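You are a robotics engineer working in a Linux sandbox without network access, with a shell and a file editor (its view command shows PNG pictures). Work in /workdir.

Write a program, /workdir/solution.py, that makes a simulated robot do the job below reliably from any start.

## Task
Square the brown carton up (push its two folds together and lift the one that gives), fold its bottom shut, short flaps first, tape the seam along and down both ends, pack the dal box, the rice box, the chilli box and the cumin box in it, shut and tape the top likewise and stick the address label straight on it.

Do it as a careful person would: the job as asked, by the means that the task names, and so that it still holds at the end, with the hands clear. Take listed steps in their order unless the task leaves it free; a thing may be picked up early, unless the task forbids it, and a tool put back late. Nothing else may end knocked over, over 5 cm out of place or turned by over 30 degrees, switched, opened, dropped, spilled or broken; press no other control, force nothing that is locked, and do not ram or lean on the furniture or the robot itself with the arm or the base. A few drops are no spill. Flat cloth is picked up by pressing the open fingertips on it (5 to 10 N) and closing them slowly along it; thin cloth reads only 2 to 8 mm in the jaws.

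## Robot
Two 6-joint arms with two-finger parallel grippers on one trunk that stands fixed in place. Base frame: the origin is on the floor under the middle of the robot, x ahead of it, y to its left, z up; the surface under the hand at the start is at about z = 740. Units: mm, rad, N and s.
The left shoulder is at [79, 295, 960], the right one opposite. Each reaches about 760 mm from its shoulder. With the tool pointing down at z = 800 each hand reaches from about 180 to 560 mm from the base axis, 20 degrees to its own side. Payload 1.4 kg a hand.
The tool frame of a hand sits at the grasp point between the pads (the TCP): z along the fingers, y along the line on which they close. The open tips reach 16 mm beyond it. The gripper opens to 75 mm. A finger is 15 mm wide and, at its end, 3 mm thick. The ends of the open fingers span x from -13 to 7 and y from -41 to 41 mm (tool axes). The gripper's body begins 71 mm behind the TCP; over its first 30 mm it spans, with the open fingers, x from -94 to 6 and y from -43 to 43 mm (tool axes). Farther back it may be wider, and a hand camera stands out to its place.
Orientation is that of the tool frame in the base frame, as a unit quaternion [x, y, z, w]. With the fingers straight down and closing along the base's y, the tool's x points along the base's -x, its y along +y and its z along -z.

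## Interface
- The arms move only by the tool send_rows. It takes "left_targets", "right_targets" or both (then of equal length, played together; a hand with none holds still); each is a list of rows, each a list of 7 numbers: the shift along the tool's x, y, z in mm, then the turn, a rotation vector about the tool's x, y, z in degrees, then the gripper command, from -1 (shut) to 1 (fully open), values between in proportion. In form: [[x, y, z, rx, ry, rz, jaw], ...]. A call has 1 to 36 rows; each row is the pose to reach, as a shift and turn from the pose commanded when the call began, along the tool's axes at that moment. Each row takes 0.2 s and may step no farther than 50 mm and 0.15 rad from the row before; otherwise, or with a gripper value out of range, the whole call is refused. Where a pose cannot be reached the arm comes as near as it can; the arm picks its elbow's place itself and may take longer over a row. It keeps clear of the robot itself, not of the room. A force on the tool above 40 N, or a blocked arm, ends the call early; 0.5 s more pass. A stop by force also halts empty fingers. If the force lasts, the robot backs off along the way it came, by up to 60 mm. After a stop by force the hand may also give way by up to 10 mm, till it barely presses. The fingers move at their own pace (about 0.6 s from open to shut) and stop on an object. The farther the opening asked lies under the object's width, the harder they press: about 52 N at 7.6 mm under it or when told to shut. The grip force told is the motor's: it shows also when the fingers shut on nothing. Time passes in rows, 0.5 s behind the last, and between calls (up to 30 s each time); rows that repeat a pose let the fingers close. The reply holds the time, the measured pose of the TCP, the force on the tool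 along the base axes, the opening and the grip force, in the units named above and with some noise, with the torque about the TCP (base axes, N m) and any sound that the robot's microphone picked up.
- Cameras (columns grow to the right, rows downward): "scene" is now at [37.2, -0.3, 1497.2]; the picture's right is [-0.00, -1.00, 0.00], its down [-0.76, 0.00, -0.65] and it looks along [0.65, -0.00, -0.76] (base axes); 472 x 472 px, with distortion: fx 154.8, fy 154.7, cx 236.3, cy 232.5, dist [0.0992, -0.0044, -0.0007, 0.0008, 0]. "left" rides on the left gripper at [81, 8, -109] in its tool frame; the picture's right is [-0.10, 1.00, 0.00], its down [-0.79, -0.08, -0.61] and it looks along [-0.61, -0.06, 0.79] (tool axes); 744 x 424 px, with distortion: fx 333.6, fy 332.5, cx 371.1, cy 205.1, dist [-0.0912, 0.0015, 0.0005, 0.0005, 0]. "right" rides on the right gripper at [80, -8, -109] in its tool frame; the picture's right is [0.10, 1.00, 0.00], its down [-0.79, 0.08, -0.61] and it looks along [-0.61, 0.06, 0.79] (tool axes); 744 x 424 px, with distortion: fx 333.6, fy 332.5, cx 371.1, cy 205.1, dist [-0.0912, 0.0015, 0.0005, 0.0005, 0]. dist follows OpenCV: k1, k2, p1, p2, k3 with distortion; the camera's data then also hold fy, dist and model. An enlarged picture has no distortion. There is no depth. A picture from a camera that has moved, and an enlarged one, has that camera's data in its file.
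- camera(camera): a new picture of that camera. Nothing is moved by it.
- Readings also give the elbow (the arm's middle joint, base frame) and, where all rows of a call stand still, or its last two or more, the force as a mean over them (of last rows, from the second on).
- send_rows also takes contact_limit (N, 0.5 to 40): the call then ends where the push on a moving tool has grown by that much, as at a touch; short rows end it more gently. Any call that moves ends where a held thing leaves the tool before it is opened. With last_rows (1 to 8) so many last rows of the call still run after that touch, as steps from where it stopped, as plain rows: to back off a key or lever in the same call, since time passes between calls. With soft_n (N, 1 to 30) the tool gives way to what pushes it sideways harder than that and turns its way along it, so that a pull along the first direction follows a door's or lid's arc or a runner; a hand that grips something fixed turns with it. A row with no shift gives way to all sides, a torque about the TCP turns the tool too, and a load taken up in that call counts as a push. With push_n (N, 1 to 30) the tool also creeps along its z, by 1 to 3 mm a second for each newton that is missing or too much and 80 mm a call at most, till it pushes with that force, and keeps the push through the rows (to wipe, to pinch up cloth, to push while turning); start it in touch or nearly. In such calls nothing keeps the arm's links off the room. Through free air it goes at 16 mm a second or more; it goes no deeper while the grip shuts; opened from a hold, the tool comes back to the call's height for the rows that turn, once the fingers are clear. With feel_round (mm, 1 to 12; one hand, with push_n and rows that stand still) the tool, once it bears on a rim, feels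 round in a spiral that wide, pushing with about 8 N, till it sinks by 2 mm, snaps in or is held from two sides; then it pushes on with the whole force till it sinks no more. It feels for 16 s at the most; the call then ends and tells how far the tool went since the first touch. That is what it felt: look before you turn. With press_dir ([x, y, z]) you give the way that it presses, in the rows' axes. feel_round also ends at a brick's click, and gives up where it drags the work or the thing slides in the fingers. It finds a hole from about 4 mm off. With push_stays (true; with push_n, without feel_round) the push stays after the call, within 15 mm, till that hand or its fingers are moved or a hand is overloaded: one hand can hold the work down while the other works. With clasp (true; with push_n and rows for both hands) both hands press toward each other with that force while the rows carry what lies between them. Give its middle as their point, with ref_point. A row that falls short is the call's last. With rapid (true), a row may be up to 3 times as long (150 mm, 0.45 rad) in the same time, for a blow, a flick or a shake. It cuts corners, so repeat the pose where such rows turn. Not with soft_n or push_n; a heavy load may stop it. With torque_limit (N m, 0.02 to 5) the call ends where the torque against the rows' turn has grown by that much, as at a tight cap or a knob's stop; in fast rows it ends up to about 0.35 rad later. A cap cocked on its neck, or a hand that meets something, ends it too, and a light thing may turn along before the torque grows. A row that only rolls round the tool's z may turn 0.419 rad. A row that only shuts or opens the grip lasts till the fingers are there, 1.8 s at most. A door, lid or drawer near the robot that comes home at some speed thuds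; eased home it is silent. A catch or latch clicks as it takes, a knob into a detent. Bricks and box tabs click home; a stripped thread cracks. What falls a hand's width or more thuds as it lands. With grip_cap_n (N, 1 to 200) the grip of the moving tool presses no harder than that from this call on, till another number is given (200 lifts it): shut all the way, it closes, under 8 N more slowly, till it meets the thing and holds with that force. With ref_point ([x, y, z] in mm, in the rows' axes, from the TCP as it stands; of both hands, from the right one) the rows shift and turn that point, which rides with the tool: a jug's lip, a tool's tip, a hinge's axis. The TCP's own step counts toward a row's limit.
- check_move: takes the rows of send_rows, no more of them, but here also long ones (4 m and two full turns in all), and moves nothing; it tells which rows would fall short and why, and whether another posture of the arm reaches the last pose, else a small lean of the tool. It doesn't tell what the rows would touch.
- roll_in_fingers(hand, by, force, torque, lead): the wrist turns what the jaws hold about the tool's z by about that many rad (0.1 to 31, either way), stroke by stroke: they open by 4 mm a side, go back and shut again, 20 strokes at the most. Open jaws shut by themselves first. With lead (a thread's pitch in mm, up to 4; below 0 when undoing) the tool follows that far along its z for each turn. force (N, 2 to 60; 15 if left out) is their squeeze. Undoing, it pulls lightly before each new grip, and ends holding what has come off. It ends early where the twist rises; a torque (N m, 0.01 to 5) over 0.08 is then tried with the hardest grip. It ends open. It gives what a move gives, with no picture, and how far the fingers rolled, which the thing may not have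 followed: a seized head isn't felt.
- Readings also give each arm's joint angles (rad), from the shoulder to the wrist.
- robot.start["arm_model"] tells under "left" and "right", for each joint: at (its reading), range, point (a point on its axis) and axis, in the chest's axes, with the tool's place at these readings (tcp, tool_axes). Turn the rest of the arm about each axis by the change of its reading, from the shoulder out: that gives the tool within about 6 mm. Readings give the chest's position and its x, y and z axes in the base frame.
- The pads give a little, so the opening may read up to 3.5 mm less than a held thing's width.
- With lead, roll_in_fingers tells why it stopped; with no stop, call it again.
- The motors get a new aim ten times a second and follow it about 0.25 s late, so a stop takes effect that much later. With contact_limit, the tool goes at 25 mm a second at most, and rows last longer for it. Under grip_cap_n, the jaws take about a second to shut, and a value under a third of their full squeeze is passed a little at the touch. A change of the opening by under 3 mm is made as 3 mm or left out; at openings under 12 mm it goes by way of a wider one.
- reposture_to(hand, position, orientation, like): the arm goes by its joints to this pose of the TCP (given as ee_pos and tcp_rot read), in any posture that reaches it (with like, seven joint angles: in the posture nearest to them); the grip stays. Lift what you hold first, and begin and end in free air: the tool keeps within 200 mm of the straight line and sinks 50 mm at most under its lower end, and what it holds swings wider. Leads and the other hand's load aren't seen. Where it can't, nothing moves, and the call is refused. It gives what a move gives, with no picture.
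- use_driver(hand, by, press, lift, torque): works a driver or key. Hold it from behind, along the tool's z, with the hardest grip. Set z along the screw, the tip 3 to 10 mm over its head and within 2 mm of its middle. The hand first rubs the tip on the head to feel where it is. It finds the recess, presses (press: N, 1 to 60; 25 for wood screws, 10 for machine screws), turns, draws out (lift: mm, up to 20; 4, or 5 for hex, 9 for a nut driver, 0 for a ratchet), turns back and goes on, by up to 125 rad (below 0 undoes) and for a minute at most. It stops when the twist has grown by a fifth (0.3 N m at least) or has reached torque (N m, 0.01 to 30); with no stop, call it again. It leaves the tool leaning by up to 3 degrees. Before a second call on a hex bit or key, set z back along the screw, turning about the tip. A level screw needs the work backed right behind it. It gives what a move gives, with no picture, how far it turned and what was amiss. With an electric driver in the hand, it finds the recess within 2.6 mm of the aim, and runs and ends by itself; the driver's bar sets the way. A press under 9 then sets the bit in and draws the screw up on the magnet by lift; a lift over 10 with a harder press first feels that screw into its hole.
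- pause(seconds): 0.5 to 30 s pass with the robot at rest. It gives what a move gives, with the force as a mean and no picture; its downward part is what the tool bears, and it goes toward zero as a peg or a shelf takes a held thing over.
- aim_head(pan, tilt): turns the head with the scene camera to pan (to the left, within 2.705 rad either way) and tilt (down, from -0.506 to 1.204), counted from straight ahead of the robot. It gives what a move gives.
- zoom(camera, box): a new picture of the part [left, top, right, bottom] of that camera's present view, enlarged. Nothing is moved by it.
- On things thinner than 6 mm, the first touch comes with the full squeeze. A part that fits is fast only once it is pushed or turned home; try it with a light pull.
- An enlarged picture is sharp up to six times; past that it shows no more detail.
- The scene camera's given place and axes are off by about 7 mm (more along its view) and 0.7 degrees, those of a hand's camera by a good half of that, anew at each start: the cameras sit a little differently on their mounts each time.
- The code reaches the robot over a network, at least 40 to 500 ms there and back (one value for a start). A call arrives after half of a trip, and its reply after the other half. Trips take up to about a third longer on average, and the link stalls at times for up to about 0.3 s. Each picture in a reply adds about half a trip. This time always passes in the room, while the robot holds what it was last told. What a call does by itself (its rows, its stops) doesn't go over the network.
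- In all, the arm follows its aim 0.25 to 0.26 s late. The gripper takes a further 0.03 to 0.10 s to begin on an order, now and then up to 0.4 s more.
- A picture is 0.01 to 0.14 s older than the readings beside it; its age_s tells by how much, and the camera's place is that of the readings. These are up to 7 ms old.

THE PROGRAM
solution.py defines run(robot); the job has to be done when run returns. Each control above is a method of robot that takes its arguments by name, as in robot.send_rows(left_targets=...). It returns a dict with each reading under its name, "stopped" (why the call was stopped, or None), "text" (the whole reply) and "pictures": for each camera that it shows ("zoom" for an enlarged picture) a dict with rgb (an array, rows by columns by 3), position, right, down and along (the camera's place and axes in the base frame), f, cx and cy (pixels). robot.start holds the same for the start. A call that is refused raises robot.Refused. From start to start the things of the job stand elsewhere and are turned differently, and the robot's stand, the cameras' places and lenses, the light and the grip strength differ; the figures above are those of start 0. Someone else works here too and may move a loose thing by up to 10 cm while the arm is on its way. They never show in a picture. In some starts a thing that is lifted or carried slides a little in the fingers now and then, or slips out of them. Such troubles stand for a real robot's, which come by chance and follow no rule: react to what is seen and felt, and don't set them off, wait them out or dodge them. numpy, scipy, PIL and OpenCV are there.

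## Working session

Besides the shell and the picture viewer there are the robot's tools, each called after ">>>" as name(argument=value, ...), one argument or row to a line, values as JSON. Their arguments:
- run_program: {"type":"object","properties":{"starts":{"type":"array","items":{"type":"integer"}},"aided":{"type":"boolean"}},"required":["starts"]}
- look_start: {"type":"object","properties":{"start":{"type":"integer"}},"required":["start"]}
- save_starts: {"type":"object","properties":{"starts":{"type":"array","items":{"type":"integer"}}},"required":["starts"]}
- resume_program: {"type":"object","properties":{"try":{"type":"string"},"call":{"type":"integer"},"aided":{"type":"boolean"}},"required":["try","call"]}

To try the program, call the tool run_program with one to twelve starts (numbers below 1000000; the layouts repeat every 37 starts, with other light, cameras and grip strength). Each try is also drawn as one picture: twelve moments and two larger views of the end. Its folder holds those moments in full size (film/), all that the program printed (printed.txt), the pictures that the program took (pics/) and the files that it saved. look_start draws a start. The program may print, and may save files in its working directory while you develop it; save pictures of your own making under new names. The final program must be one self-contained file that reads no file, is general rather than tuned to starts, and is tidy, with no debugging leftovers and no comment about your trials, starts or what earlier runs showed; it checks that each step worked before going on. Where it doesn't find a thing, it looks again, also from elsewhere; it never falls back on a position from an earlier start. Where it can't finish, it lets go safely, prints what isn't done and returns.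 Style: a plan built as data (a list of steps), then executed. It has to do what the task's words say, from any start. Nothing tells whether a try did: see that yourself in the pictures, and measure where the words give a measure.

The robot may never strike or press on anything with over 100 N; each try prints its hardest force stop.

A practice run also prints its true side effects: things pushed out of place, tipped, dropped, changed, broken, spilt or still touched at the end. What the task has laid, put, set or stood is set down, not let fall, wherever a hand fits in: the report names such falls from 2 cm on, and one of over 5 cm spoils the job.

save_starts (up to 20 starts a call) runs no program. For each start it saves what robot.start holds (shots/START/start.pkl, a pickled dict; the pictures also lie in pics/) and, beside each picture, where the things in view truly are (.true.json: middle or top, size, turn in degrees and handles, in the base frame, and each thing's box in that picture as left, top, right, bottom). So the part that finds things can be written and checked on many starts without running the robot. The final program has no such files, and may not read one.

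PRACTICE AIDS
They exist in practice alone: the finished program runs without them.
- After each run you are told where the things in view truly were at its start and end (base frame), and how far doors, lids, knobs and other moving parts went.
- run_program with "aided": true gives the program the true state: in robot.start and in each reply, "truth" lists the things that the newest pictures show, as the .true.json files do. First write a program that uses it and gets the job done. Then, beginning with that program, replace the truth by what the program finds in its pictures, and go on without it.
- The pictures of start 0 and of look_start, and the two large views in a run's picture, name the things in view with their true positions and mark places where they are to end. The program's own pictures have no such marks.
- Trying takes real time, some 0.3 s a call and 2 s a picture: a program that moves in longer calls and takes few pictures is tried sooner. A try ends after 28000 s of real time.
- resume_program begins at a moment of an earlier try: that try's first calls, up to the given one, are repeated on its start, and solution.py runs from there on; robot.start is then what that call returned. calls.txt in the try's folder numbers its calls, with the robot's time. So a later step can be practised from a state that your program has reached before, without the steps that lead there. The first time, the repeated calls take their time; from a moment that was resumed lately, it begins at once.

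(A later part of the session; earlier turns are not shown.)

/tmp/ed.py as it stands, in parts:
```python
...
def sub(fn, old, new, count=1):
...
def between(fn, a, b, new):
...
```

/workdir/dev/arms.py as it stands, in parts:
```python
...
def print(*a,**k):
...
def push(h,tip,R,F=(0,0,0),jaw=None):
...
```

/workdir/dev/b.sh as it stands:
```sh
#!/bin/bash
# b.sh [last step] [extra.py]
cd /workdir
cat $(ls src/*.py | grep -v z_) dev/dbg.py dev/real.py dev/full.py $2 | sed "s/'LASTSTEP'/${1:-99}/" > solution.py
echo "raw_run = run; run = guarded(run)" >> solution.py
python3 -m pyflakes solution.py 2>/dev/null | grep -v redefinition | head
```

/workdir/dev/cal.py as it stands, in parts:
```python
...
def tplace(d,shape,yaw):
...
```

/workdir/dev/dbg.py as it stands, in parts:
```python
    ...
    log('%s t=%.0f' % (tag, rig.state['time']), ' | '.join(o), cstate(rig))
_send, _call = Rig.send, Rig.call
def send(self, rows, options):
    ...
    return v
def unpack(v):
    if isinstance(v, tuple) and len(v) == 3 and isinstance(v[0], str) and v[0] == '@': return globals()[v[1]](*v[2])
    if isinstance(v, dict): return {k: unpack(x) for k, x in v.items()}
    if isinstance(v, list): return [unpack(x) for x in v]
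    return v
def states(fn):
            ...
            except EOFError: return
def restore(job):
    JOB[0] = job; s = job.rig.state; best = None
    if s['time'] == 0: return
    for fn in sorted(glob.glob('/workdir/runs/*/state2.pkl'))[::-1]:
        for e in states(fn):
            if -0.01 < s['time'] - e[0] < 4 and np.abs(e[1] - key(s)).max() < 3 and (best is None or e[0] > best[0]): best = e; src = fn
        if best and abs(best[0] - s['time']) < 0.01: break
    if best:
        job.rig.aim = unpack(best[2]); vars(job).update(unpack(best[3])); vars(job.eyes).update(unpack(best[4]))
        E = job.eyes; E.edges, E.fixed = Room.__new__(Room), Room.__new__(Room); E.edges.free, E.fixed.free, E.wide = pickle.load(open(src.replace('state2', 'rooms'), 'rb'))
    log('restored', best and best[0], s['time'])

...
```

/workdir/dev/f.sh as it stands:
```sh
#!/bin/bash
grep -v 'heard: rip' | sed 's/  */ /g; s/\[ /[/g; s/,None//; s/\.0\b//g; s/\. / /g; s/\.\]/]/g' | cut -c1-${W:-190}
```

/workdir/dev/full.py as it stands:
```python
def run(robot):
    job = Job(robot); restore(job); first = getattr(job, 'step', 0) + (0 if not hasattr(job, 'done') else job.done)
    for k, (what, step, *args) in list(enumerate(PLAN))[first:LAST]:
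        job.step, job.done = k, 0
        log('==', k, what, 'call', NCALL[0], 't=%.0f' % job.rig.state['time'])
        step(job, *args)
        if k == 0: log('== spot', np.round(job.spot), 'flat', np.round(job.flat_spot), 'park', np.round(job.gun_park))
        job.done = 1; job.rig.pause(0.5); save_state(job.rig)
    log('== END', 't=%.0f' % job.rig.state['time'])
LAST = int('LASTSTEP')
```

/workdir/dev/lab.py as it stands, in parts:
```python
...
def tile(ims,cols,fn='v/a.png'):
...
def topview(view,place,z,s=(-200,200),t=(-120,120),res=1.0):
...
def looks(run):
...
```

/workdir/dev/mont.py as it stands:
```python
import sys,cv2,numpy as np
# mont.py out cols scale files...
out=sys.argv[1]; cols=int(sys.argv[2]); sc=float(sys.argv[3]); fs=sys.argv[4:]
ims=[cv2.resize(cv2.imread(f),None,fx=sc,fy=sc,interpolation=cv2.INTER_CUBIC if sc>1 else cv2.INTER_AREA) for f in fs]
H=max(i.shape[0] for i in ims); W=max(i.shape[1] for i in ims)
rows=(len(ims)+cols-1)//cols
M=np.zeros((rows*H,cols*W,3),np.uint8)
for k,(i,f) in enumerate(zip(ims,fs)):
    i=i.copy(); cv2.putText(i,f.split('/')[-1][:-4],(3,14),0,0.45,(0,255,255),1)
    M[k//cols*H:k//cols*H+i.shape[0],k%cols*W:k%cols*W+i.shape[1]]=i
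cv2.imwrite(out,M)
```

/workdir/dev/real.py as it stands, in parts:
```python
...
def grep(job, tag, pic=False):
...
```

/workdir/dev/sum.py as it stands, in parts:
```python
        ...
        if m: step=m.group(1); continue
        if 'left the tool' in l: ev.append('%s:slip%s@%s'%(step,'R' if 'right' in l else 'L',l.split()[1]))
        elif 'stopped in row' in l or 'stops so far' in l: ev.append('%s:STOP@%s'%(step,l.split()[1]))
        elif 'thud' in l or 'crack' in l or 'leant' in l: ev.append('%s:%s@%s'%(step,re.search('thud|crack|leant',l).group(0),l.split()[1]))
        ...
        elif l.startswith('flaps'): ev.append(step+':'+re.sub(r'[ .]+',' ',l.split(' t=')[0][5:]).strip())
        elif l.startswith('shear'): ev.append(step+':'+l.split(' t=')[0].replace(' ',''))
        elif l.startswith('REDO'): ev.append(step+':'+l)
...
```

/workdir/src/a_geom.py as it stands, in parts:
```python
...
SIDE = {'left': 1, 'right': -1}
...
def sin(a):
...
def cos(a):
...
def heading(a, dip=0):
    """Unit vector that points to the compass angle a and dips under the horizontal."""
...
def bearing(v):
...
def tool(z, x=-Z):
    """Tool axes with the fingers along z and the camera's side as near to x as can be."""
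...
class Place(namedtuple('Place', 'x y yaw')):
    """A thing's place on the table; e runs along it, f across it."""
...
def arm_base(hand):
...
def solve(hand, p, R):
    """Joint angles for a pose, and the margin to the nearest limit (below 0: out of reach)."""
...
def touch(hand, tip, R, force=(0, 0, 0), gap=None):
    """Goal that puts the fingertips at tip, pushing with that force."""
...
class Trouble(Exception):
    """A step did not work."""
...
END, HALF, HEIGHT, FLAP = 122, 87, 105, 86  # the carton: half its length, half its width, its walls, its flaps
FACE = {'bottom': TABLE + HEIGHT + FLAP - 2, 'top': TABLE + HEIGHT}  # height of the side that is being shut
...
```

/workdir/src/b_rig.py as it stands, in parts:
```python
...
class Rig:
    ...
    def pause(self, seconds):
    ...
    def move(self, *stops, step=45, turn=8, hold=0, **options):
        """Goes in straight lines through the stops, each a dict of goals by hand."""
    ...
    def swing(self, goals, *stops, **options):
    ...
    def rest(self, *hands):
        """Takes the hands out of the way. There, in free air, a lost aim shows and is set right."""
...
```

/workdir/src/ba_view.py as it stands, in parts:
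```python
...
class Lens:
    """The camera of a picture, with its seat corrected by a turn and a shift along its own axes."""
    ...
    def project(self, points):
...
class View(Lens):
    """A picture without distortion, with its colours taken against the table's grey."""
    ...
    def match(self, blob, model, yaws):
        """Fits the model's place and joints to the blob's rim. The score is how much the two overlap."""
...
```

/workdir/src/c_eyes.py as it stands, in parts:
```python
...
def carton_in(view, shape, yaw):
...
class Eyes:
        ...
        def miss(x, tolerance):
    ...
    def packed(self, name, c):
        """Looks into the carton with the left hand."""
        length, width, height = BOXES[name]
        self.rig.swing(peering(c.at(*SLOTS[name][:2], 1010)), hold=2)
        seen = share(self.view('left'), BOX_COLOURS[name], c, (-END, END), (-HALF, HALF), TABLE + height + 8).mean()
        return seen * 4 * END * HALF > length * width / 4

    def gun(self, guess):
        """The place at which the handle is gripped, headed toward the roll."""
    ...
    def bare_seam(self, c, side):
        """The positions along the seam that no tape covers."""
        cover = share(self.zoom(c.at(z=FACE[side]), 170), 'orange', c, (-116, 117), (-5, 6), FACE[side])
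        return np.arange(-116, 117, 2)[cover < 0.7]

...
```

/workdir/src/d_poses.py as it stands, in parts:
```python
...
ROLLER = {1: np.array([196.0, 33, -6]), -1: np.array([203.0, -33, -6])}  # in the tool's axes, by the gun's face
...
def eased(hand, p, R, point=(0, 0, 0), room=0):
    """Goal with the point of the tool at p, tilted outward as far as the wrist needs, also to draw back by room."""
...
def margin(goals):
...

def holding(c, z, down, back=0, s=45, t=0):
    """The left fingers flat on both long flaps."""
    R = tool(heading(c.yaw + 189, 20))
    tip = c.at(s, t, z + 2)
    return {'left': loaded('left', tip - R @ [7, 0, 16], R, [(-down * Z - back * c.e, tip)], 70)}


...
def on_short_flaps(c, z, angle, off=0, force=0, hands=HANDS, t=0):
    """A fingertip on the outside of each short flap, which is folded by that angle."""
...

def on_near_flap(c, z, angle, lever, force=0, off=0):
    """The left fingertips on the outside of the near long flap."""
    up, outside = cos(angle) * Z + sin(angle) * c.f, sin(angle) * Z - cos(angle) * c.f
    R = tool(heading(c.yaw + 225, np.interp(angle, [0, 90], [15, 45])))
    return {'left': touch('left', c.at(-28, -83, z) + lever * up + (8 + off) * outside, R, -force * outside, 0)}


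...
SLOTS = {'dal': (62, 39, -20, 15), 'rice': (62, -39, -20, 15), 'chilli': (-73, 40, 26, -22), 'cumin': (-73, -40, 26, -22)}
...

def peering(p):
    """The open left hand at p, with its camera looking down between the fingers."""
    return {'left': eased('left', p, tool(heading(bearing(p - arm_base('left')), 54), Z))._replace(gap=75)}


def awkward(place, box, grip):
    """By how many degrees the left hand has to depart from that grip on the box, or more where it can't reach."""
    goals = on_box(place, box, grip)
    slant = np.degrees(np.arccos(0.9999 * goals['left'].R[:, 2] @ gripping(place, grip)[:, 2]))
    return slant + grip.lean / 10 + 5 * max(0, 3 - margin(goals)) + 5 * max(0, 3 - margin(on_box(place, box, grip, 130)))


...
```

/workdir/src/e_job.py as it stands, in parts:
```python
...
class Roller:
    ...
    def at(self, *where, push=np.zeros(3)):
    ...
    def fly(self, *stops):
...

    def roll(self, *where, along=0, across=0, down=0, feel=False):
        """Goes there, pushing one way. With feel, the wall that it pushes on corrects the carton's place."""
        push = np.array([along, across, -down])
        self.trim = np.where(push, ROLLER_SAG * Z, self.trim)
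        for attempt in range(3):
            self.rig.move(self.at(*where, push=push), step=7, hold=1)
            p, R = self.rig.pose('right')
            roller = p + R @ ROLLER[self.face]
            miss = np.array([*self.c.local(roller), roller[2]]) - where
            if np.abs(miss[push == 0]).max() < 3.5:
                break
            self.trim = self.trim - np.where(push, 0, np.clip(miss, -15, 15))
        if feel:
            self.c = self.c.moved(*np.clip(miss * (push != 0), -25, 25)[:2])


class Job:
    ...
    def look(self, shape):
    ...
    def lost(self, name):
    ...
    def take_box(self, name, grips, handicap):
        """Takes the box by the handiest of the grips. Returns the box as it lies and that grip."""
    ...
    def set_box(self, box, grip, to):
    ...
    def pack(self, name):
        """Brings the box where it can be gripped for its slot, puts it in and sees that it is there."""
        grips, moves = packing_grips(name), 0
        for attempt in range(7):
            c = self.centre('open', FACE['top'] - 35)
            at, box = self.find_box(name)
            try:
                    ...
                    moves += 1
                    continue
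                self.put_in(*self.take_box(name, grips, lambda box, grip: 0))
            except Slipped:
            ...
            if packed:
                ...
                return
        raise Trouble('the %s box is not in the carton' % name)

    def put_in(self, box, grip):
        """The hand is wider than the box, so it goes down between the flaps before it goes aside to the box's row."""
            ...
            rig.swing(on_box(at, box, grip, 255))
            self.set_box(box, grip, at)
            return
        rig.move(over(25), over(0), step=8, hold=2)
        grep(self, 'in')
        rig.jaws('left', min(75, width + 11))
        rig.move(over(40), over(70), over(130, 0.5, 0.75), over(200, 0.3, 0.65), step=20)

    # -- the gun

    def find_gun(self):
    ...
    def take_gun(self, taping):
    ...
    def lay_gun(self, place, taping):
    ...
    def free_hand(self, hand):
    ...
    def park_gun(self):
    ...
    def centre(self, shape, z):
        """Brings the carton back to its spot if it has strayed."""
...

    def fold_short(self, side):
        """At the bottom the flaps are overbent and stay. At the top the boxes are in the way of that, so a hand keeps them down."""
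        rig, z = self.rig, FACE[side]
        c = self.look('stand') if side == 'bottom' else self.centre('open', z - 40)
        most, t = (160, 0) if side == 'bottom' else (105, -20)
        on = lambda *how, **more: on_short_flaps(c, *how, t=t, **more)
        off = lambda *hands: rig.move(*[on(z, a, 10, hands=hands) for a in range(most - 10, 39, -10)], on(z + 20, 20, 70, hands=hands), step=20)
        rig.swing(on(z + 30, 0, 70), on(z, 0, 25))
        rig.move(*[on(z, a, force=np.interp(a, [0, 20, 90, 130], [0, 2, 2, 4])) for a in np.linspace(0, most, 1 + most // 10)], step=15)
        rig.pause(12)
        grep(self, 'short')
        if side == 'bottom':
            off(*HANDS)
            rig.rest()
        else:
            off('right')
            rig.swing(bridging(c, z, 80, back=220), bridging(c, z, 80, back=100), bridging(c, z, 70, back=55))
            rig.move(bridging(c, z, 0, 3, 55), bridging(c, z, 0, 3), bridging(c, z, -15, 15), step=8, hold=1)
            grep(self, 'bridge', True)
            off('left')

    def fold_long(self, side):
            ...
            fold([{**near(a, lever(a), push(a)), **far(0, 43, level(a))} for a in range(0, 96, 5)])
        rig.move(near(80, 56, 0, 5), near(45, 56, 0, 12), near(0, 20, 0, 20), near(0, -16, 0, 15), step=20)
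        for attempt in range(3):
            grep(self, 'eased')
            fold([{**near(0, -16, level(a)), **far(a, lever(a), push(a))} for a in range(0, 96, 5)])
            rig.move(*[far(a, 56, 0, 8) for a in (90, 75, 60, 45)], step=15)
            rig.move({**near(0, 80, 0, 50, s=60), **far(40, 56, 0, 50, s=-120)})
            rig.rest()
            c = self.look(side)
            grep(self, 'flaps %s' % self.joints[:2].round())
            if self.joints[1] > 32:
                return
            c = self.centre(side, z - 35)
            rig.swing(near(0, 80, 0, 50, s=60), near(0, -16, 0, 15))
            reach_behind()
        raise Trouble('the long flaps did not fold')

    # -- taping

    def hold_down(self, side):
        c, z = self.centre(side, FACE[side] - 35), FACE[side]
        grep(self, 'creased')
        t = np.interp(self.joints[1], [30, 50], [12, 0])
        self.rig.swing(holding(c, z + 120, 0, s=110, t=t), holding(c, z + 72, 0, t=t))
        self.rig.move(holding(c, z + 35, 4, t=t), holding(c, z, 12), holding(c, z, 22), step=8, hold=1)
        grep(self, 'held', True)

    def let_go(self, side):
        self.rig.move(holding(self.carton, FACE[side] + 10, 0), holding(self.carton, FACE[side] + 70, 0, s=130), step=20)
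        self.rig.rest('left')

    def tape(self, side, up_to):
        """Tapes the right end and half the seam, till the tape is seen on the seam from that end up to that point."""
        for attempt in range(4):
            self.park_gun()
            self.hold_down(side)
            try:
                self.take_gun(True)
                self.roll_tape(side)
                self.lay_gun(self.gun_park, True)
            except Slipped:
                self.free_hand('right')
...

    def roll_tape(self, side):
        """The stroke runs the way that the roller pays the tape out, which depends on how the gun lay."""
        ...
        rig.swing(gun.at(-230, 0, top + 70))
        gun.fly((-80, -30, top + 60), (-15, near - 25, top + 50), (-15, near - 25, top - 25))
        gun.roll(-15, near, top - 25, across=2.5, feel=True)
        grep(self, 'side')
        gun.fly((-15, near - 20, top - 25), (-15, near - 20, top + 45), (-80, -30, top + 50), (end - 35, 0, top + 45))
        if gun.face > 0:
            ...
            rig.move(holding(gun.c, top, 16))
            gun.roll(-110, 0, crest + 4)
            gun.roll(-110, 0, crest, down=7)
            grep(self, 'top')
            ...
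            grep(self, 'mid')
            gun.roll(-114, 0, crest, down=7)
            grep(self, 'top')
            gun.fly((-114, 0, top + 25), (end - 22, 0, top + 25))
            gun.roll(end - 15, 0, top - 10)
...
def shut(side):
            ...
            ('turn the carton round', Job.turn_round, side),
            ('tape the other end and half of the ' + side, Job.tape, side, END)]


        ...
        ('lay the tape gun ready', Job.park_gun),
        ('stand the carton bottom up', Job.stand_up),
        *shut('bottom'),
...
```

```bash
cd /workdir && grep -h "^held" runs/080_start*/dbg.txt | W=150 dev/f.sh; grep -h "reach" runs/080_start6/dbg.txt | head -3 | W=210 dev/f.sh; sed -n '/== 15/,$p' runs/080_start9/dbg.txt | W=170 dev/f.sh; ls runs/080_start3/pics | grep png | tail -9 | tr '\n' ' '; ls runs/080_start6/pics | grep left.png | tr '\n' ' '
```

```text
held t=362 l tip[472 79 912] e[60 -28 84] F[1 1 17] g70 i:([428,32,921],-81) lw:87.7 lbf:105.2 rbf:92.6 bbf:54.5
held t=399 l tip[504 68 939] e[62 -37 119] F[-1 0 21] g70 i:([502,30,921],-89) lw:87.7 rbf:92.9
held t=565 l tip[477 68 939] e[63 -38 112] F[-2 0 21] g69 i:([473,24,921],92) lw:87.7 rbf:92.7
held t=331 l tip[450 62 927] e[54 -37 96] F[0 0 19] g70 i:([448,19,921],-91) lw:87.7
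held t=489 l tip[444 73 927] e[58 -36 93] F[0 0 18] g70 i:([440,23,921],90)
held t=594 l tip[452 74 926] e[59 -35 94] F[0 1 18] g70 i:([451,23,921],91) ftf:6.4 btf:-3.1
 !! reach left 19 22 [487 86 1010] [27 7 107 30 90 -180] -62 ['pack:1060', 'packed:670', 'swing:239']
 ## 783 left hand out of reach, approached as far as the arm can: row 12 (row 12: joint 6 at its end (1 is at the shoulder); short by 4 mm and 0.122 rad)
 !! reach left 0 36 [492 100 1012] [25 7 107 31 90 -177] -58.6 ['pack:1061', 'rest:250', 'swing:239']
== 15 fold the short flaps of the top call 442 t=929
short t=950 l tip[435 132 822] e[30 47 3] F[-3 21 6] g0 | r tip[458 -105 835] e[49 -51 15] F[0 -24 8] g0 i:([505,12,748],91) lw:87.8 ftf:3
 ## 969 stops so far: 1, the hardest at 42 N stopped in row 27 (right hand): t
un_path>.Trouble: a move ended early: stopped in row 27 (right hand): the force on the tool passed its limit at 42 N (the readings are from after the stop); the commanded
197_zoom.png 199_zoom.png 200_zoom.png 204_zoom.png 206_right.png 208_right.png 213_zoom.png 229_zoom.png 249_scene.png 000_left.png 057_left.png 073_left.png 088_left.png 390_left.png 403_left.png 412_left.png 425_left.png 434_left.png 447_left.png 455_left.png 469_left.png 493_left.png 495_left.png 497_left.png 519_left.png 521_left.png 523_left.png 527_left.png 549_left.png 551_left.png 553_left.png 
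```

```bash
cd /workdir && ls runs/080_start9/pics | grep png | tail -4 | tr '\n' ' '; python3 dev/mont.py v/a.png 4 0.62 runs/080_start3/pics/{200,204}_zoom.png $(ls runs/080_start9/pics/*zoom.png | tail -1) runs/080_start9/film/$(ls runs/080_start9/film | tail -1); python3 dev/mont.py v/b.png 2 0.5 runs/080_start6/pics/{447,469}_left.png; ls runs/080_start9/film
```

```text
481_zoom.png 490_left.png 495_zoom.png 504_scene.png 00_0s.png
01_15s.png
02_63s.png
03_103s.png
04_150s.png
05_222s.png
06_361s.png
07_502s.png
08_629s.png
09_736s.png
10_912s.png
11_969s.png
```

View /workdir/v/a.png

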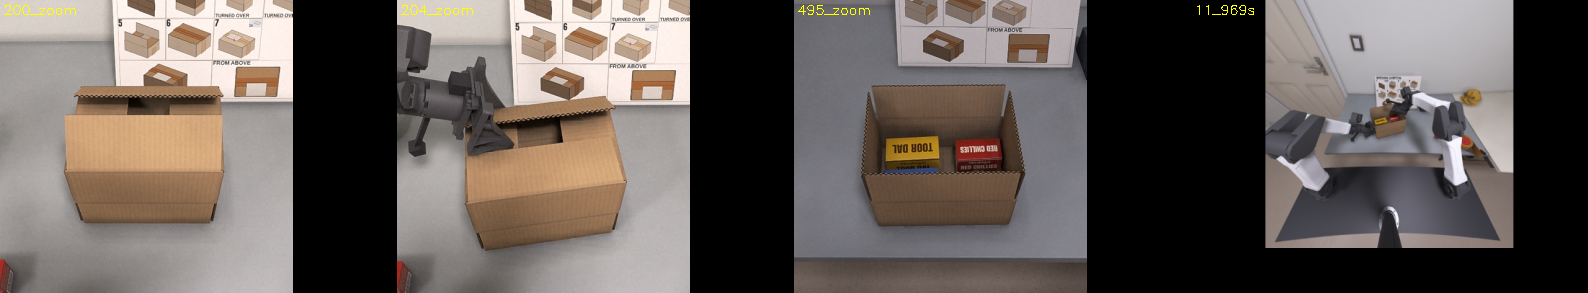

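View /workdir/v/b.png

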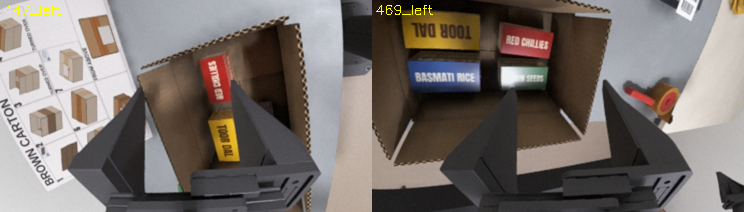

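```bash
cd /workdir && grep -h "carton bottom 0" runs/080_start*/err.txt | sed 's/carton bottom//' | W=100 dev/f.sh | awk 'NR<=22' | paste - - ; grep -E "^(wall|top|mid|side|bare|taped)|roller true" runs/080_start9/dbg.txt | sed -n '12,24p' | sed 's/l tip.*| r tip/r/; s/ g[0-9]* / /' | W=120 dev/f.sh; cat > /tmp/t5.py <<'E'
exec(open('dev/cal.py').read())
L=[d for d in looks('080_start9') if d['name']=='carton' and 540<d['time']<680]
print([round(d['time']) for d in L])
ims=[]
for d in (L[0],L[-1]):
    v=View(d['pic'],d['fix'],d['grey']); m=carton_in(v,'bottom',93); ims.append(topview(v,m.place,929,(-150,150),(-110,110),0.75)[::-1,::-1][::-1])
    print(np.round(m.place),np.round(tplace(d,'bottom',93)))
tile(ims,2)
E
python3 /tmp/t5.py
```

```text
345 0.94 [51 46 89 89 -1] [467 26 89] [-2 5 -1]	348 0.94 [49 46 89 89 -1] [468 26 89] [-2 6 -1]
377 0.92 [89 89 89 89 -1] [434 31 98] [-2 5 -1]	345 0.97 [53 45 89 89 -1] [475 -10 71] [-6 4 -0]
348 0.97 [53 52 89 89 -1] [474 -9 70] [-6 3 -1]	367 0.90 [56 45 89 89 -1] [503 23 90] [-5 1 -1]
386 0.90 [56 45 89 89 -1] [503 25 91] [-5 2 0]	414 0.88 [89 89 89 89 -1] [503 25 91] [-5 1 -0]
489 0.90 [89 89 89 89 -1] [504 23 91] [-7 -0 -0]	493 0.90 [89 89 89 89 -2] [504 23 91] [-7 -0 -0]
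499 0.90 [89 89 89 89 -1] [504 24 91] [-6 -0 -0]	513 0.95 [89 89 89 89 -1] [495 58 131] [-6 -1 -0]
530 0.93 [89 89 89 89 -1] [493 58 219] [-2 -2 -0]	552 0.98 [89 89 89 89 -1] [474 26 91] [2 1 -1]
580 0.97 [89 89 89 89 -1] [474 26 91] [2 1 -1]	656 0.98 [89 89 89 89 -1] [475 26 91] [2 -0 -1]
659 0.98 [89 89 89 89 -1] [475 26 91] [2 -0 -1]	677 0.98 [89 89 89 89 -1] [475 26 91] [2 -0 -1]
694 0.98 [89 89 89 89 -1] [475 26 92] [2 -0 -0]	315 0.97 [53 58 89 89 -1] [453 16 89] [-3 5 0]
318 0.97 [53 56 89 89 -1] [453 16 89] [-2 5 0]	345 0.96 [89 89 89 89 -1] [453 16 89] [-3 5 0]
side t=520 r[350 -33 1122] e[-1 -5 16] F[-4 -2 3] i:([467,24,917],90) btf:-16.9
 roller true [2 -118] 926 err [8 8 0]
wall t=532 r[484 -131 1053] e[2 -37 -73] F[-3 -6 -7] i:([461,23,920],91)
 roller true [-133 -20] 848 err [-13 0 -5]
wall t=536 r[488 -130 1123] e[7 -35 -71] F[-1 -6 -6] i:([461,23,920],91) btf:-7.4
 roller true [-133 -16] 918 err [-13 1 -5]
top t=544 r[484 -109 1142] e[0 2 24] F[-1 -1 2] i:([458,24,920],91) btf:-5.3
 roller true [-101 -14] 941 err [-12 10 -1]
mid t=550 r[484 20 1144] e[2 -4 24] F[0 -1 3] i:([458,24,920],91) btf:-5.4
 roller true [19 -9] 942 err [-10 7 -1]
bare [-116 -102] t=580 i:([451,23,921],91)
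side t=626 r[359 -17 1103] e[-1 -1 -18] F[0 -2 -3] i:([453,23,921],91) btf:-4.2
 roller true [-1 -116] 903 err [-2 10 -1]
[580, 580, 609]
[452.  26.  90.] [451.  23.  91.]
[452.  26.  91.] [451.  23.  91.]
```

View /workdir/v/a.png

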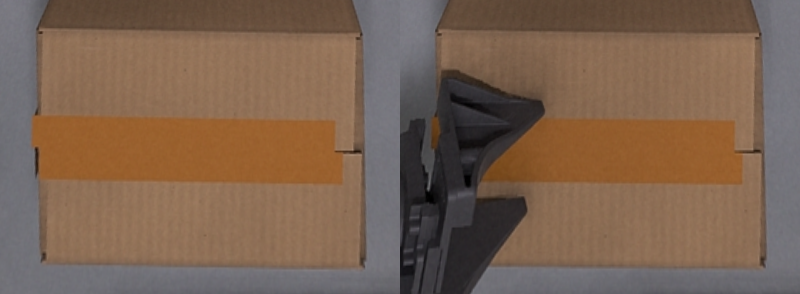

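```bash
cd /workdir && python3 - <<'E'
import glob,re,numpy as np
for f in sorted(glob.glob('runs/07[2-9]_*/dbg.txt')+glob.glob('runs/08*/dbg.txt')):
    L=open(f).read().split('\n'); o=[]
    for a,b in zip(L,L[1:]):
        if a.split(' ')[0] in('wall','top','mid') and 'roller true' in b:
            m=re.search(r'\[ *(-?\d+)\.? +(-?\d+)\.? *\] (\d+)',b); o.append('%s%s,%s%s'%(a[0],m[1],m[2],','+m[3] if a[0]=='w' else ''))
    if o and not re.search('078_start[1569]|080_start3',f): print(f[5:-8],' '.join(x for k,x in enumerate(o) if k%4 in(0,2,3))[:230])
import collections
E=collections.defaultdict(list)
for f in glob.glob('runs/079*/err.txt')+glob.glob('runs/08*/err.txt'):
    for l in open(f):
        m=re.match(r'\d+ (carton \w+|.*box None \d|.*box None hand|tape gun None \d|tape gun None hand\d+|label).*\[([^\[\]]*)\]$',l.strip())
        if m: E[re.sub(r'.* box','box',m[1])].append([float(x) for x in m[2].split()])
for k,v in E.items(): print(k,len(v),np.median(v,0),np.std(v,0).round(1))
E
```

```text
072_start17 w-134,2,799 t-118,-7 m0,-2 w135,-165,769 t175,-179 m180,-183
074_start17 w-139,4,798 t-146,-19 m-122,-25
075_start2 w-141,4,862 t-116,5 m9,7 w-134,4,862 t-107,7 m16,8
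078_start3 w-140,-2,869 t-109,-2 m11,-0 w-134,-3,869 t-105,-1 m18,3
080_start6 w-139,1,865 t-109,-1 m9,7 w-134,-2,867 t-106,-2 m18,5
080_start9 w-139,-5,866 t-107,0 m14,0 w-133,-20,848 t-101,-14 m19,-9 w-134,-10,865 t-104,-7 m19,-2
carton lying 28 [-0.5  4.   0. ] [4.3 1.8 0.6]
tape gun None 0 30 [ 0. -1.  0.] [2.  1.7 0.9]
label 5 [0. 0. 0.] [2.  1.3 0.4]
box None 0 58 [3. 3. 0.] [7.5 8.9 1.6]
box None hand 27 [ 0.  1. -1.] [5.6 5.4 1.9]
tape gun None hand12 11 [0. 1. 1.] [10.1  5.2  2.2]
tape gun None hand4 11 [-3.  2.  1.] [10.1  5.3  2.3]
carton stand 11 [-9.  2.  0.] [7.9 1.4 0.4]
carton bottom 39 [-3.  1.  0.] [3.7 2.3 0.5]
carton open 20 [-0.5  2.   0. ] [0.9 1.1 0.4]
```

```bash
cd /workdir && awk '$1>470 && $1<612' runs/080_start9/err.txt | W=120 dev/f.sh; grep -E "^side|roller true" runs/080_start{6,9}/dbg.txt runs/078_start3/dbg.txt -h | grep -A1 ^side | grep -v '^--' | sed 's/l tip.*| r tip/r/; s/ g[0-9]* / /; s/lw:[0-9.]*//; s/[lr]bf:[0-9.]*//' | paste - - | W=150 dev/f.sh; grep -n "  ## 5[0-2]" runs/080_start9/dbg.txt | W=150 dev/f.sh
```

```text
476 tape gun None 0.90 0 [380 -459 249] [-0 -2 -0]
476 carton bottom 0.98 [89 89 89 89 -1] [444 27 90] [4 4 0]
496 tape gun None hand12 rise 0 [382 -463 253] [2 -5 4]
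498 tape gun None hand4 rise 0 [382 -457 252] [-3 -3 3]
503 carton bottom 0.97 [89 89 89 89 -1] [444 26 90] [3 4 0]
580 carton bottom 0.98 [89 89 89 89 -1] [452 26 90] [3 1 -1]
580 tape gun None 0.90 0 [379 -459 249] [-1 -3 -1]
580 carton bottom 0.98 [89 89 89 89 -1] [452 27 90] [4 1 -1]
601 tape gun None hand12 rise 0 [381 -461 253] [0 -6 3]
603 tape gun None hand4 rise 0 [381 -457 253] [-3 -5 3]
609 carton bottom 0.96 [89 89 89 89 -1] [452 26 91] [3 1 -0]
side t=431 r[409 -19 1107] e[-3 1 -22] F[-2 1 -4] i:([506,30,921],-89) btf:3.6	 roller true [-30 -117] 905 err [-1 -12 -2]
side t=596 r[380 -20 1106] e[-3 1 -21] F[-2 0 -4] i:([478,24,921],92) ftf:2.8	 roller true [-21 -120] 907 err [-2 -11 0]
side t=361 r[357 -23 1107] e[-3 -1 -17] F[-1 0 -3] i:([450,19,921],-91) 	 roller true [-7 -116] 907 err [-3 9 -0]
side t=520 r[350 -33 1122] e[-1 -5 16] F[-4 -2 3] i:([467,24,917],90) btf:-16.9	 roller true [2 -118] 926 err [8 8 0]
side t=626 r[359 -17 1103] e[-1 -1 -18] F[0 -2 -3] i:([453,23,921],91) btf:-4.2	 roller true [-1 -116] 903 err [-2 10 -1]
side t=594 r[355 -13 1103] e[-5 3 -21] F[2 1 -2] i:([449,33,921],-89) 	 roller true [-18 -119] 906 err [-3 -2 3]
side t=760 r[346 -14 1103] e[-4 2 -20] F[0 1 -4] i:([441,26,921],91)	 roller true [-13 -119] 906 err [-1 -2 2]
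```

```bash
cd /workdir && cat > /tmp/t6.py <<'E'
exec(open('dev/cal.py').read()); exec(open('dev/dbg.py').read().split('_send, _call')[0]); 
import sys
src=open('dev/dbg.py').read(); exec(src[src.index('def unpack'):src.index('def restore')])
for e in states('runs/080_start9/state2.pkl'):
    if 503<e[0]<523 or 609<e[0]<628:
        a=unpack(e[2]); print(round(e[0],1),'L',e[1][:3].round(),(e[1][:3]-a['left'].p).round(),'R',e[1][3:].round(),(e[1][3:]-a['right'].p).round())
E
python3 /tmp/t6.py | W=150 dev/f.sh; grep -nE " (50[3-9]|51[0-9])\.[0-9]" runs/080_start9/calls.txt | cut -c1-60
```

```text
503.2 L [441 90 930] [58 -34 93] R [380 -455 802] [-6 11 -11]
506.6 L [442 88 930] [59 -35 94] R [381 -455 950] [-1 9 -13]
512.4 L [442 88 930] [59 -35 94] R [451 -227 1201] [3 1 -40]
515.9 L [442 88 930] [59 -35 93] R [308 -15 1127] [0 -3 1]
517.7 L [441 88 929] [58 -35 92] R [332 -16 1126] [-4 -2 -5]
519 L [441 88 928] [58 -35 92] R [333 -24 1123] [-3 -4 6]
520.4 L [441 88 927] [58 -35 91] R [334 -32 1118] [-1 -5 16]
612.6 L [448 89 930] [59 -35 95] R [379 -457 950] [-4 8 -13]
618.4 L [448 89 930] [59 -35 95] R [463 -226 1201] [5 1 -41]
621.9 L [448 89 930] [59 -35 95] R [314 -13 1110] [-1 -1 -17]
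623.7 L [448 89 930] [59 -35 95] R [342 -15 1112] [-1 -1 -21]
624.8 L [448 89 929] [59 -35 94] R [342 -17 1105] [-2 -1 -17]
625.8 L [448 89 929] [59 -35 94] R [343 -17 1100] [-1 -1 -18]
244:244 503.2 s send_rows
245:245 503.3 s zoom
246:246 506.6 s send_rows
247:247 512.4 s send_rows
248:248 515.9 s send_rows
249:249 517.7 s send_rows
250:250 519.0 s send_rows
```

```bash
cd /workdir && cat >> /tmp/t6.py <<'E'
print()
for e in states('runs/080_start9/state2.pkl'):
    if 515<e[0]<521 or 621<e[0]<626:
        a=unpack(e[2])['right']; q,m=solve('right',a.p,a.R); print(round(e[0],1),q.round(),round(m),(a.p+a.R@ROLLER[1]).round(),a.R[:,2].round(2))
E
python3 /tmp/t6.py | tail -8 | W=150 dev/f.sh; python3 dev/mont.py v/a.png 2 1 runs/080_start9/film/07_502s.png runs/080_start9/film/08_629s.png
```

```text
515.9 [74 -9 126 -32 164 -3] 14 [305 25 930] [1 0 0.02]
517.7 [69 -7 125 -34 160 -3] 18 [337 28 937] [1 -0.01 0.04]
519 [69 -7 129 -37 160 -3] 18 [338 22 922] [1 -0.01 0.04]
520.4 [68 -8 132 -41 159 -3] 19 [338 15 908] [1 -0.01 0.04]
621.9 [73 -9 126 -32 162 -3] 16 [314 24 931] [1 0.01 0.02]
623.7 [68 -7 124 -34 158 -3] 20 [346 28 939] [1 -0 0.04]
624.8 [68 -6 127 -36 158 -3] 20 [346 27 928] [1 -0 0.04]
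625.8 [68 -6 127 -37 158 -3] 20 [346 27 924] [1 -0 0.04]
```

View /workdir/v/a.png

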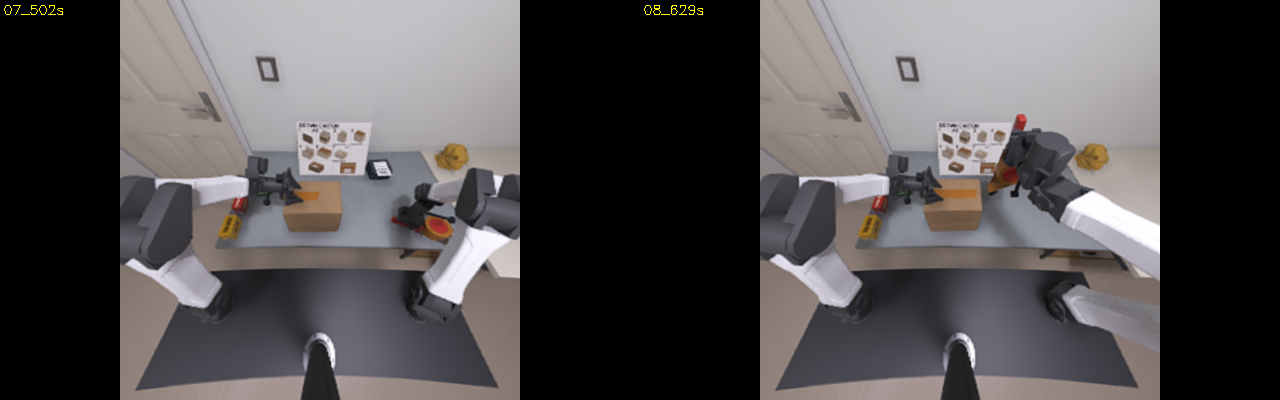

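```bash
cd /workdir && python3 - <<'E'
exec(open('dev/ed.py').read())
J='src/e_job.py'; P='src/d_poses.py'
sub(J,"down=0, feel=False):","down=0, feel=False, tries=3):")
sub(J,'''        for attempt in range(3):
            self.rig.move(self.at(*where, push=push), step=7, hold=1)''','''        for attempt in range(tries):
            trim = self.trim
            self.rig.move(self.at(*where, push=push), step=7, hold=1)'''.replace("            trim = self.trim\n",""))
sub(J,"            if np.abs(miss[push == 0]).max() < 3.5:","            if np.abs(miss[push == 0]).max() < 3.5 or attempt == tries - 1:")
sub(J,'''        gun.fly((-80, -30, top + 60), (-15, near - 25, top + 50), (-15, near - 25, top - 25))
        gun.roll(-15, near, top - 25, across=2.5, feel=True)''','''        gun.fly((-80, -30, top + 70), (-15, near - 32, top + 65))
        gun.fly((-15, near - 32, top - 30))
        gun.roll(-15, near, top - 30, across=2.5, feel=True, tries=1)''')
sub(J,"gun.fly((-15, near - 20, top - 25), (-15, near - 20, top + 45),","gun.fly((-15, near - 25, top - 28), (-15, near - 25, top + 50),")
sub(J,"gun.roll(-110, 0, crest + 4)\n            gun.roll(-110, 0, crest, down=7)","gun.roll(-117, 0, crest + 4)\n            gun.roll(-117, 0, crest, down=7)")
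sub(J,"gun.roll(-114, 0, crest, down=7)","gun.roll(-119, 0, crest, down=7)")
sub(J,"gun.fly((-114, 0, top + 25)","gun.fly((-119, 0, top + 25)")
between(J,"        rig.move(near(80, 56, 0, 5)","    def roll_tape",'''        rig.move(near(80, 56, 0, 5), near(45, 56, 0, 12), near(0, 20, 0, 20), near(0, -16, 0, 15), step=20)
        fold([{**near(0, -16, level(a)), **far(a, lever(a), push(a))} for a in range(0, 96, 5)])
        rig.move(near(0, -10, 0, 25), near(0, 80, 0, 50, s=60))
        self.press_flaps(z, -16)
        rig.move(far(90, 56, 0, 10), far(80, 56, 0, 50, s=-120))
        rig.rest('right')
        grep(self, 'shut', True)
        if not z - 14 < rig.tip('left')[2] < z + 24:
            raise Trouble('the long flaps are not down')

    def press_flaps(self, z, t):
        """The left fingers come down on both long flaps, beginning that far from the seam, and stay there."""
        c = self.carton
        self.rig.swing(holding(c, z + 120, 0, s=110, t=t), holding(c, z + 72, 0, t=t))
        self.rig.move(holding(c, z + 35, 4, t=t), holding(c, z, 9, t=t / 2), holding(c, z, 14), holding(c, z, 22), step=8, hold=1)
        grep(self, 'held')

    # -- taping

    def hold_down(self, side):
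        self.centre(side, FACE[side] - 35)
        self.press_flaps(FACE[side], 0)

    def tape(self, side, up_to):
        """Tapes the right end and the seam from there up to that point, which the left hand holds down till it is seen."""
        rig, z = self.rig, FACE[side]
        for attempt in range(5):
            self.park_gun()
            try:
                self.take_gun(True)
                self.roll_tape(side)
                self.lay_gun(self.gun_park, True)
            except Slipped:
                self.free_hand('right')
            bare = self.eyes.bare_seam(self.look(side), side)
            grep(self, 'bare %s' % bare[[0, -1]] if np.any(bare < up_to) else 'taped')
            if not np.any(bare < up_to):
                rig.move(holding(self.carton, z + 10, 0), holding(self.carton, z + 70, 0, s=130), step=20)
                rig.rest('left')
                self.park_gun()
                return
        raise Trouble('the tape did not stick')

''')
sub(J,"""            ('tape the other end and half of the ' + side, Job.tape, side, END)]""","""            ('hold the flaps of the %s down' % side, Job.hold_down, side),
            ('tape the other end and half of the ' + side, Job.tape, side, 20)]""")
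sub(P,"back=0, s=45, t=0):","back=0, s=55, t=0):")
sub('src/c_eyes.py',"c, (-116, 117), (-5, 6), FACE[side])\n        return np.arange(-116, 117, 2)[cover < 0.7]","c, (-110, 111), (-5, 6), FACE[side])\n        return np.arange(-110, 111, 2)[cover < 0.7]")
# short flaps
between(J,"        c = self.look('stand') if side","        rig.pause(12)",'''        most, t = (160, 0) if side == 'bottom' else (105, -20)
        on = lambda *how, **more: on_short_flaps(self.carton, *how, t=t, **more)
        fold = lambda first, last: rig.move(*[on(z, a, force=min(a / 5, 4)) for a in range(first, last + 1, 5)], step=15, hold=1)
        off = lambda *hands: rig.move(*[on(z, a, 10, hands=hands) for a in range(most - 10, 39, -10)], on(z + 20, 20, 70, hands=hands), step=20)
        for attempt in range(4):
            c = self.look('stand') if side == 'bottom' else self.centre('open', z - 40)
            rig.swing(on(z + 30, 0, 70), on(z, 0, 25))
            fold(0, 40)
            grep(self, 'span %.0f' % np.linalg.norm(rig.tip('left') - rig.tip('right')))
            if np.linalg.norm(rig.tip('left') - rig.tip('right')) < 215:
                break
            rig.move(on(z, 0, 25), on(z + 30, 0, 70), step=20)
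            self.spread_long(z, 20 + 8 * attempt)
        else:
            raise Trouble('the short flaps did not fold')
        fold(45, most)
''')
sub(J,"    def fold_short(self, side):",'''    def spread_long(self, z, angle):
        """Bends the long flaps outward; they bar the way of the short ones if they lean in."""
        rig, c = self.rig, self.carton
        rig.swing(spreading(c, z + 100, -20, 110), spreading(c, z + 70, -20))
        rig.move(spreading(c, z, -20), step=15)
        rig.move(*[spreading(c, z, a, force=4) for a in (0, angle / 2, angle)], step=10, hold=10)
        grep(self, 'spread')
        rig.move(spreading(c, z, -10), spreading(c, z + 70, -20), spreading(c, z + 100, -20, 110), step=25)
        rig.rest()

    def fold_short(self, side):''')
sub(P,"def on_near_flap",'''def spreading(c, z, angle, s=15, force=0):
    """A fingertip on the inside of each long flap, which leans out by that angle."""
    goals = {}
    for h, side in SIDE.items():
        tip = c.at(s * side, -side * (77 + 68 * sin(angle)), z + 68 * cos(angle))
        goals[h] = touch(h, tip, tool(heading(c.yaw - 90 - 50 * side, 56)), -side * force * c.f, 0)
    return goals


def on_near_flap''')
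# packing
between(J,"                self.put_in(*self.take_box","        raise Trouble('the %s box is not in",'''                packed = self.put_in(*self.take_box(name, grips, lambda box, grip: 0))
            except Slipped:
                self.lost(name)
                packed = self.eyes.packed(name, c)
            self.rig.rest('left')
            if packed:
                del self.boxes[name]
                return
''')
sub(J,"            self.set_box(box, grip, at)\n            return\n","            self.set_box(box, grip, at)\n            return False\n")
sub(J,"over(200, 0.3, 0.65), step=20)\n\n","over(200, 0.3, 0.65), step=20)\n        return True\n\n")
sub(J,"""before it goes aside to the box's row.\"\"\"""","""before it goes aside to the box's row.

        Tells whether the box went in; if it meets something at every place tried, it is set back on the table.\"\"\"""")
between(P,'def peering','def awkward','''def peering(p):
    """The left hand's camera at p, with what lies under it in view beyond the fingers."""
    arm = bearing(p - arm_base('left'))
    R = tool(heading(arm, 60) + 0.35 * heading(arm + 90), heading(arm + 90) - 0.2 * heading(arm))
    return {'left': eased('left', p, R, (81, 8, -109))._replace(gap=75)}


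''')
sub('src/c_eyes.py',"*SLOTS[name][:2], 1010)","*SLOTS[name][:2], 1120)")
sub('src/c_eyes.py',"length * width / 4","length * width / 10")
sub('dev/sum.py',"        elif l.startswith('shear')","        elif l.startswith('span') and float(l.split()[1])>195: ev.append(step+':'+l.split(' t=')[0].replace(' ',''))\n        elif l.startswith('shear') and abs(float(l.split()[1]))>7")
sub('dev/sum.py',"        if 'left the tool' in l:","        if 'left the tool' in l and '##' in l:")
sub('dev/sum.py',"elif 'stopped in row' in l or 'stops so far' in l:","elif '##' in l and ('stopped in row' in l or 'stops so far' in l):")
E
dev/b.sh; cat > /tmp/t4.py <<'E'
exec(open('dev/cal.py').read())
for c in (Place(448,41,93),Place(448,-41,81),Place(435,107,103),Place(488,45,93),Place(408,37,93)):
  o=[]
  for name in ('dal','cumin'):
    g=peering(c.at(*SLOTS[name][:2],1120)); p,R,_=g['left']
    pic=dict(position=p+R@[81,8,-109],right=R@[-.1,1,0],down=R@[-.79,-.08,-.61],along=R@[-.61,-.06,.79],f=333,cx=371,cy=205)
    o+=[round(p[2]),round(margin(g)),Lens(pic,np.zeros(6)).project(c.at(*SLOTS[name][:2],808)).round()]
  print(np.round(c),o,[round(margin(spreading(c,z+d,a,s))) for z in FACE.values() for d,a,s in ((100,-20,110),(70,-20,15),(0,-20,15),(0,28,15))])
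E
python3 /tmp/t4.py | sed 's/array//g'; grep -nE " 929\.[0-9]" runs/080_start9/calls.txt; grep "== 15" runs/080_start9/dbg.txt
```

```text
[448  41  93] [1011, 5, ([153.,  79.]), 1023, 5, ([65., 72.])] [0, 0, 6, 0, 17, 10, 26, 4]
[448 -41  81] [1055, 4, ([-226.,   51.]), 1061, 3, ([-307.,   45.])] [11, 7, 29, 10, 35, 33, 51, 30]
[435 107 103] [1011, 25, ([153.,  79.]), 1011, 14, ([153.,  79.])] [0, 0, 0, 0, 0, 0, 6, 0]
[488  45  93] [1038, 5, ([-53.,  64.]), 1043, 3, ([-102.,   60.])] [0, 0, 0, 0, 1, 0, 9, 0]
[408  37  93] [1011, 19, ([153.,  79.]), 1011, 8, ([153.,  79.])] [4, 0, 21, 2, 33, 25, 42, 21]
== 15 fold the short flaps of the top call 442 t=929
```

```bash
cd /workdir && sed -i 's/\*SLOTS\[name\]\[:2\], 1120)/*SLOTS[name][:2], 1085)/' src/c_eyes.py && sed -i 's/1120/1085/' /tmp/t4.py && python3 /tmp/t4.py | sed 's/array//g' | cut -c1-90; cat > dev/at.sh <<'E'
#!/bin/bash
# at.sh run step : number of the call before that step
t=$(grep "^== $2 " /workdir/runs/$1/dbg.txt | sed 's/.*t=//'); awk -v t=$t '$2<t+0.6 && $4=="pause"{l=$0} END{print l}' /workdir/runs/$1/calls.txt
E
chmod +x dev/at.sh; dev/at.sh 080_start9 15
cat > /tmp/x.py <<'E'
_restore = restore
def restore(job):
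    _restore(job); job.step += 1
E
dev/b.sh 99 /tmp/x.py
```

```text
[448  41  93] [976, 14, ([153.,  79.]), 976, 6, ([153.,  79.])] [0, 0, 6, 0, 17, 10, 26, 4
[448 -41  81] [1003, 4, ([-53.,  64.]), 1008, 3, ([-102.,   60.])] [11, 7, 29, 10, 35, 33,
[435 107 103] [976, 34, ([153.,  79.]), 976, 22, ([153.,  79.])] [0, 0, 0, 0, 0, 0, 6, 0]
[488  45  93] [984, 3, ([96., 75.]), 993, 3, ([30., 70.])] [0, 0, 0, 0, 1, 0, 9, 0]
[408  37  93] [976, 28, ([153.,  79.]), 976, 16, ([153.,  79.])] [4, 0, 21, 2, 33, 25, 42,
442 928.9 s pause
```

>>> resume_program(
  try="080_start9",
  call=442,
  aided=true,
)

```text
start 9: the program ran to its end; ended at 1054 s after 37 calls; force stops 1, the hardest at 41 N; side effects: kit carton back top is still touched; kit carton front top is still touched; picture: runs/081_start9/film.png
truly, at the start (base frame, mm): dal box middle [346.0, 324.0, 773.0], turned -54.0 degrees; brown carton inside top [489.0, -52.0, 828.0], turned -110.0 degrees; rice box middle [503.0, 227.0, 773.0], turned 103.0 degrees; chilli box middle [574.0, 116.0, 770.0], turned -179.0 degrees; cumin box middle [598.0, 319.0, 770.0], turned 107.0 degrees; address label middle [731.0, -377.0, 815.0], turned -86.0 degrees; brown carton back bottom flap middle [384.0, -194.0, 752.0], turned to 0.0 degrees (shut 90.0, open 0.0); brown carton right bottom flap middle [375.0, -229.0, 745.0], turned to -0.0 degrees (shut 90.0, open 0.0); brown carton front bottom flap middle [442.0, -35.0, 742.0], turned to 0.0 degrees (shut 90.0, open 0.0); brown carton back wall middle [472.0, -227.0, 752.0], turned to 178.0 degrees (shut 90.0, open 0.0); brown carton left bottom flap middle [458.0, -3.0, 749.0], turned to 0.0 degrees (shut 90.0, open 0.0); brown carton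 left wall middle [543.0, -35.0, 749.0], turned to 2.0 degrees (shut 90.0, open 0.0); brown carton back top flap middle [560.0, -259.0, 752.0], turned to 0.0 degrees (shut 90.0, open 0.0); brown carton front top flap middle [618.0, -100.0, 742.0], turned to 0.0 degrees (shut 90.0, open 0.0); brown carton left top flap middle [627.0, -66.0, 749.0], turned to 0.0 degrees (shut 90.0, open 0.0); red tape gun middle [481.0, -462.0, 769.0], turned -1.0 degrees
truly, at the end (base frame, mm): brown carton middle [382.0, 34.0, 792.0], turned 67.0 degrees; dal box middle [516.0, 38.0, 780.0], turned 68.0 degrees; brown carton inside top [462.0, 0.0, 748.0], turned 67.0 degrees; rice box middle [452.0, 69.0, 780.0], turned 67.0 degrees; chilli box middle [471.0, -81.0, 777.0], turned 68.0 degrees; cumin box middle [403.0, -50.0, 777.0], turned 65.0 degrees; address label middle [731.0, -377.0, 815.0], turned -86.0 degrees; brown carton back top flap middle [543.0, -32.0, 886.0], turned to -0.0 degrees (shut 90.0, open 0.0); brown carton front top flap middle [383.0, 34.0, 886.0], turned to 0.9 degrees (shut 90.0, open 0.0); brown carton right top flap middle [495.0, 78.0, 860.0], turned to 61.1 degrees (shut 90.0, open 0.0); brown carton back wall middle [543.0, -32.0, 792.0], turned to 90.4 degrees (shut 90.0, open 0.0); brown carton left top flap middle [431.0, -75.0, 856.0], turned to 66.5 degrees (shut 90.0, open 0.0); brown carton right wall middle [510.0, 113.0, 792.0], turned to 89.6 degrees (shut 90.0, open 0.0); brown carton right bottom flap middle [493.0, 73.0, 745.0], turned to 89.7 degrees (shut 90.0, open 0.0); brown carton front bottom flap middle [422.0, 17.0, 742.0], turned to 90.0 degrees (shut 90.0, open 0.0); brown carton back bottom flap middle [503.0, -16.0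, 742.0], turned to 90.0 degrees (shut 90.0, open 0.0)
truly, parts that move: brown carton back bottom flap turns from 90 (shut) to 0 (open) degrees: 0 at the start, -1.5 to 90.3 on the way, 90 at the end; brown carton right bottom flap turns from 90 (shut) to 0 (open) degrees: -0 at the start, -0 to 149.3 on the way, 89.7 at the end; brown carton front bottom flap turns from 90 (shut) to 0 (open) degrees: 0 at the start, -1.4 to 90.3 on the way, 90 at the end; brown carton back wall turns from 90 (shut) to 0 (open) degrees: 178 at the start, 45 to 178 on the way, 90.4 at the end; brown carton left bottom flap turns from 90 (shut) to 0 (open) degrees: 0 at the start, 0 to 149.4 on the way, 89.7 at the end; brown carton left wall turns from 90 (shut) to 0 (open) degrees: 2 at the start, 2 to 135 on the way, 89.6 at the end; brown carton back top flap turns from 90 (shut) to 0 (open) degrees: 0 at the start, -16.9 to 4.2 on the way, -0 at the end; brown carton front top flap turns from 90 (shut) to 0 (open) degrees: 0 at the start, 0 to 18.3 on the way, 0.9 at the end
```

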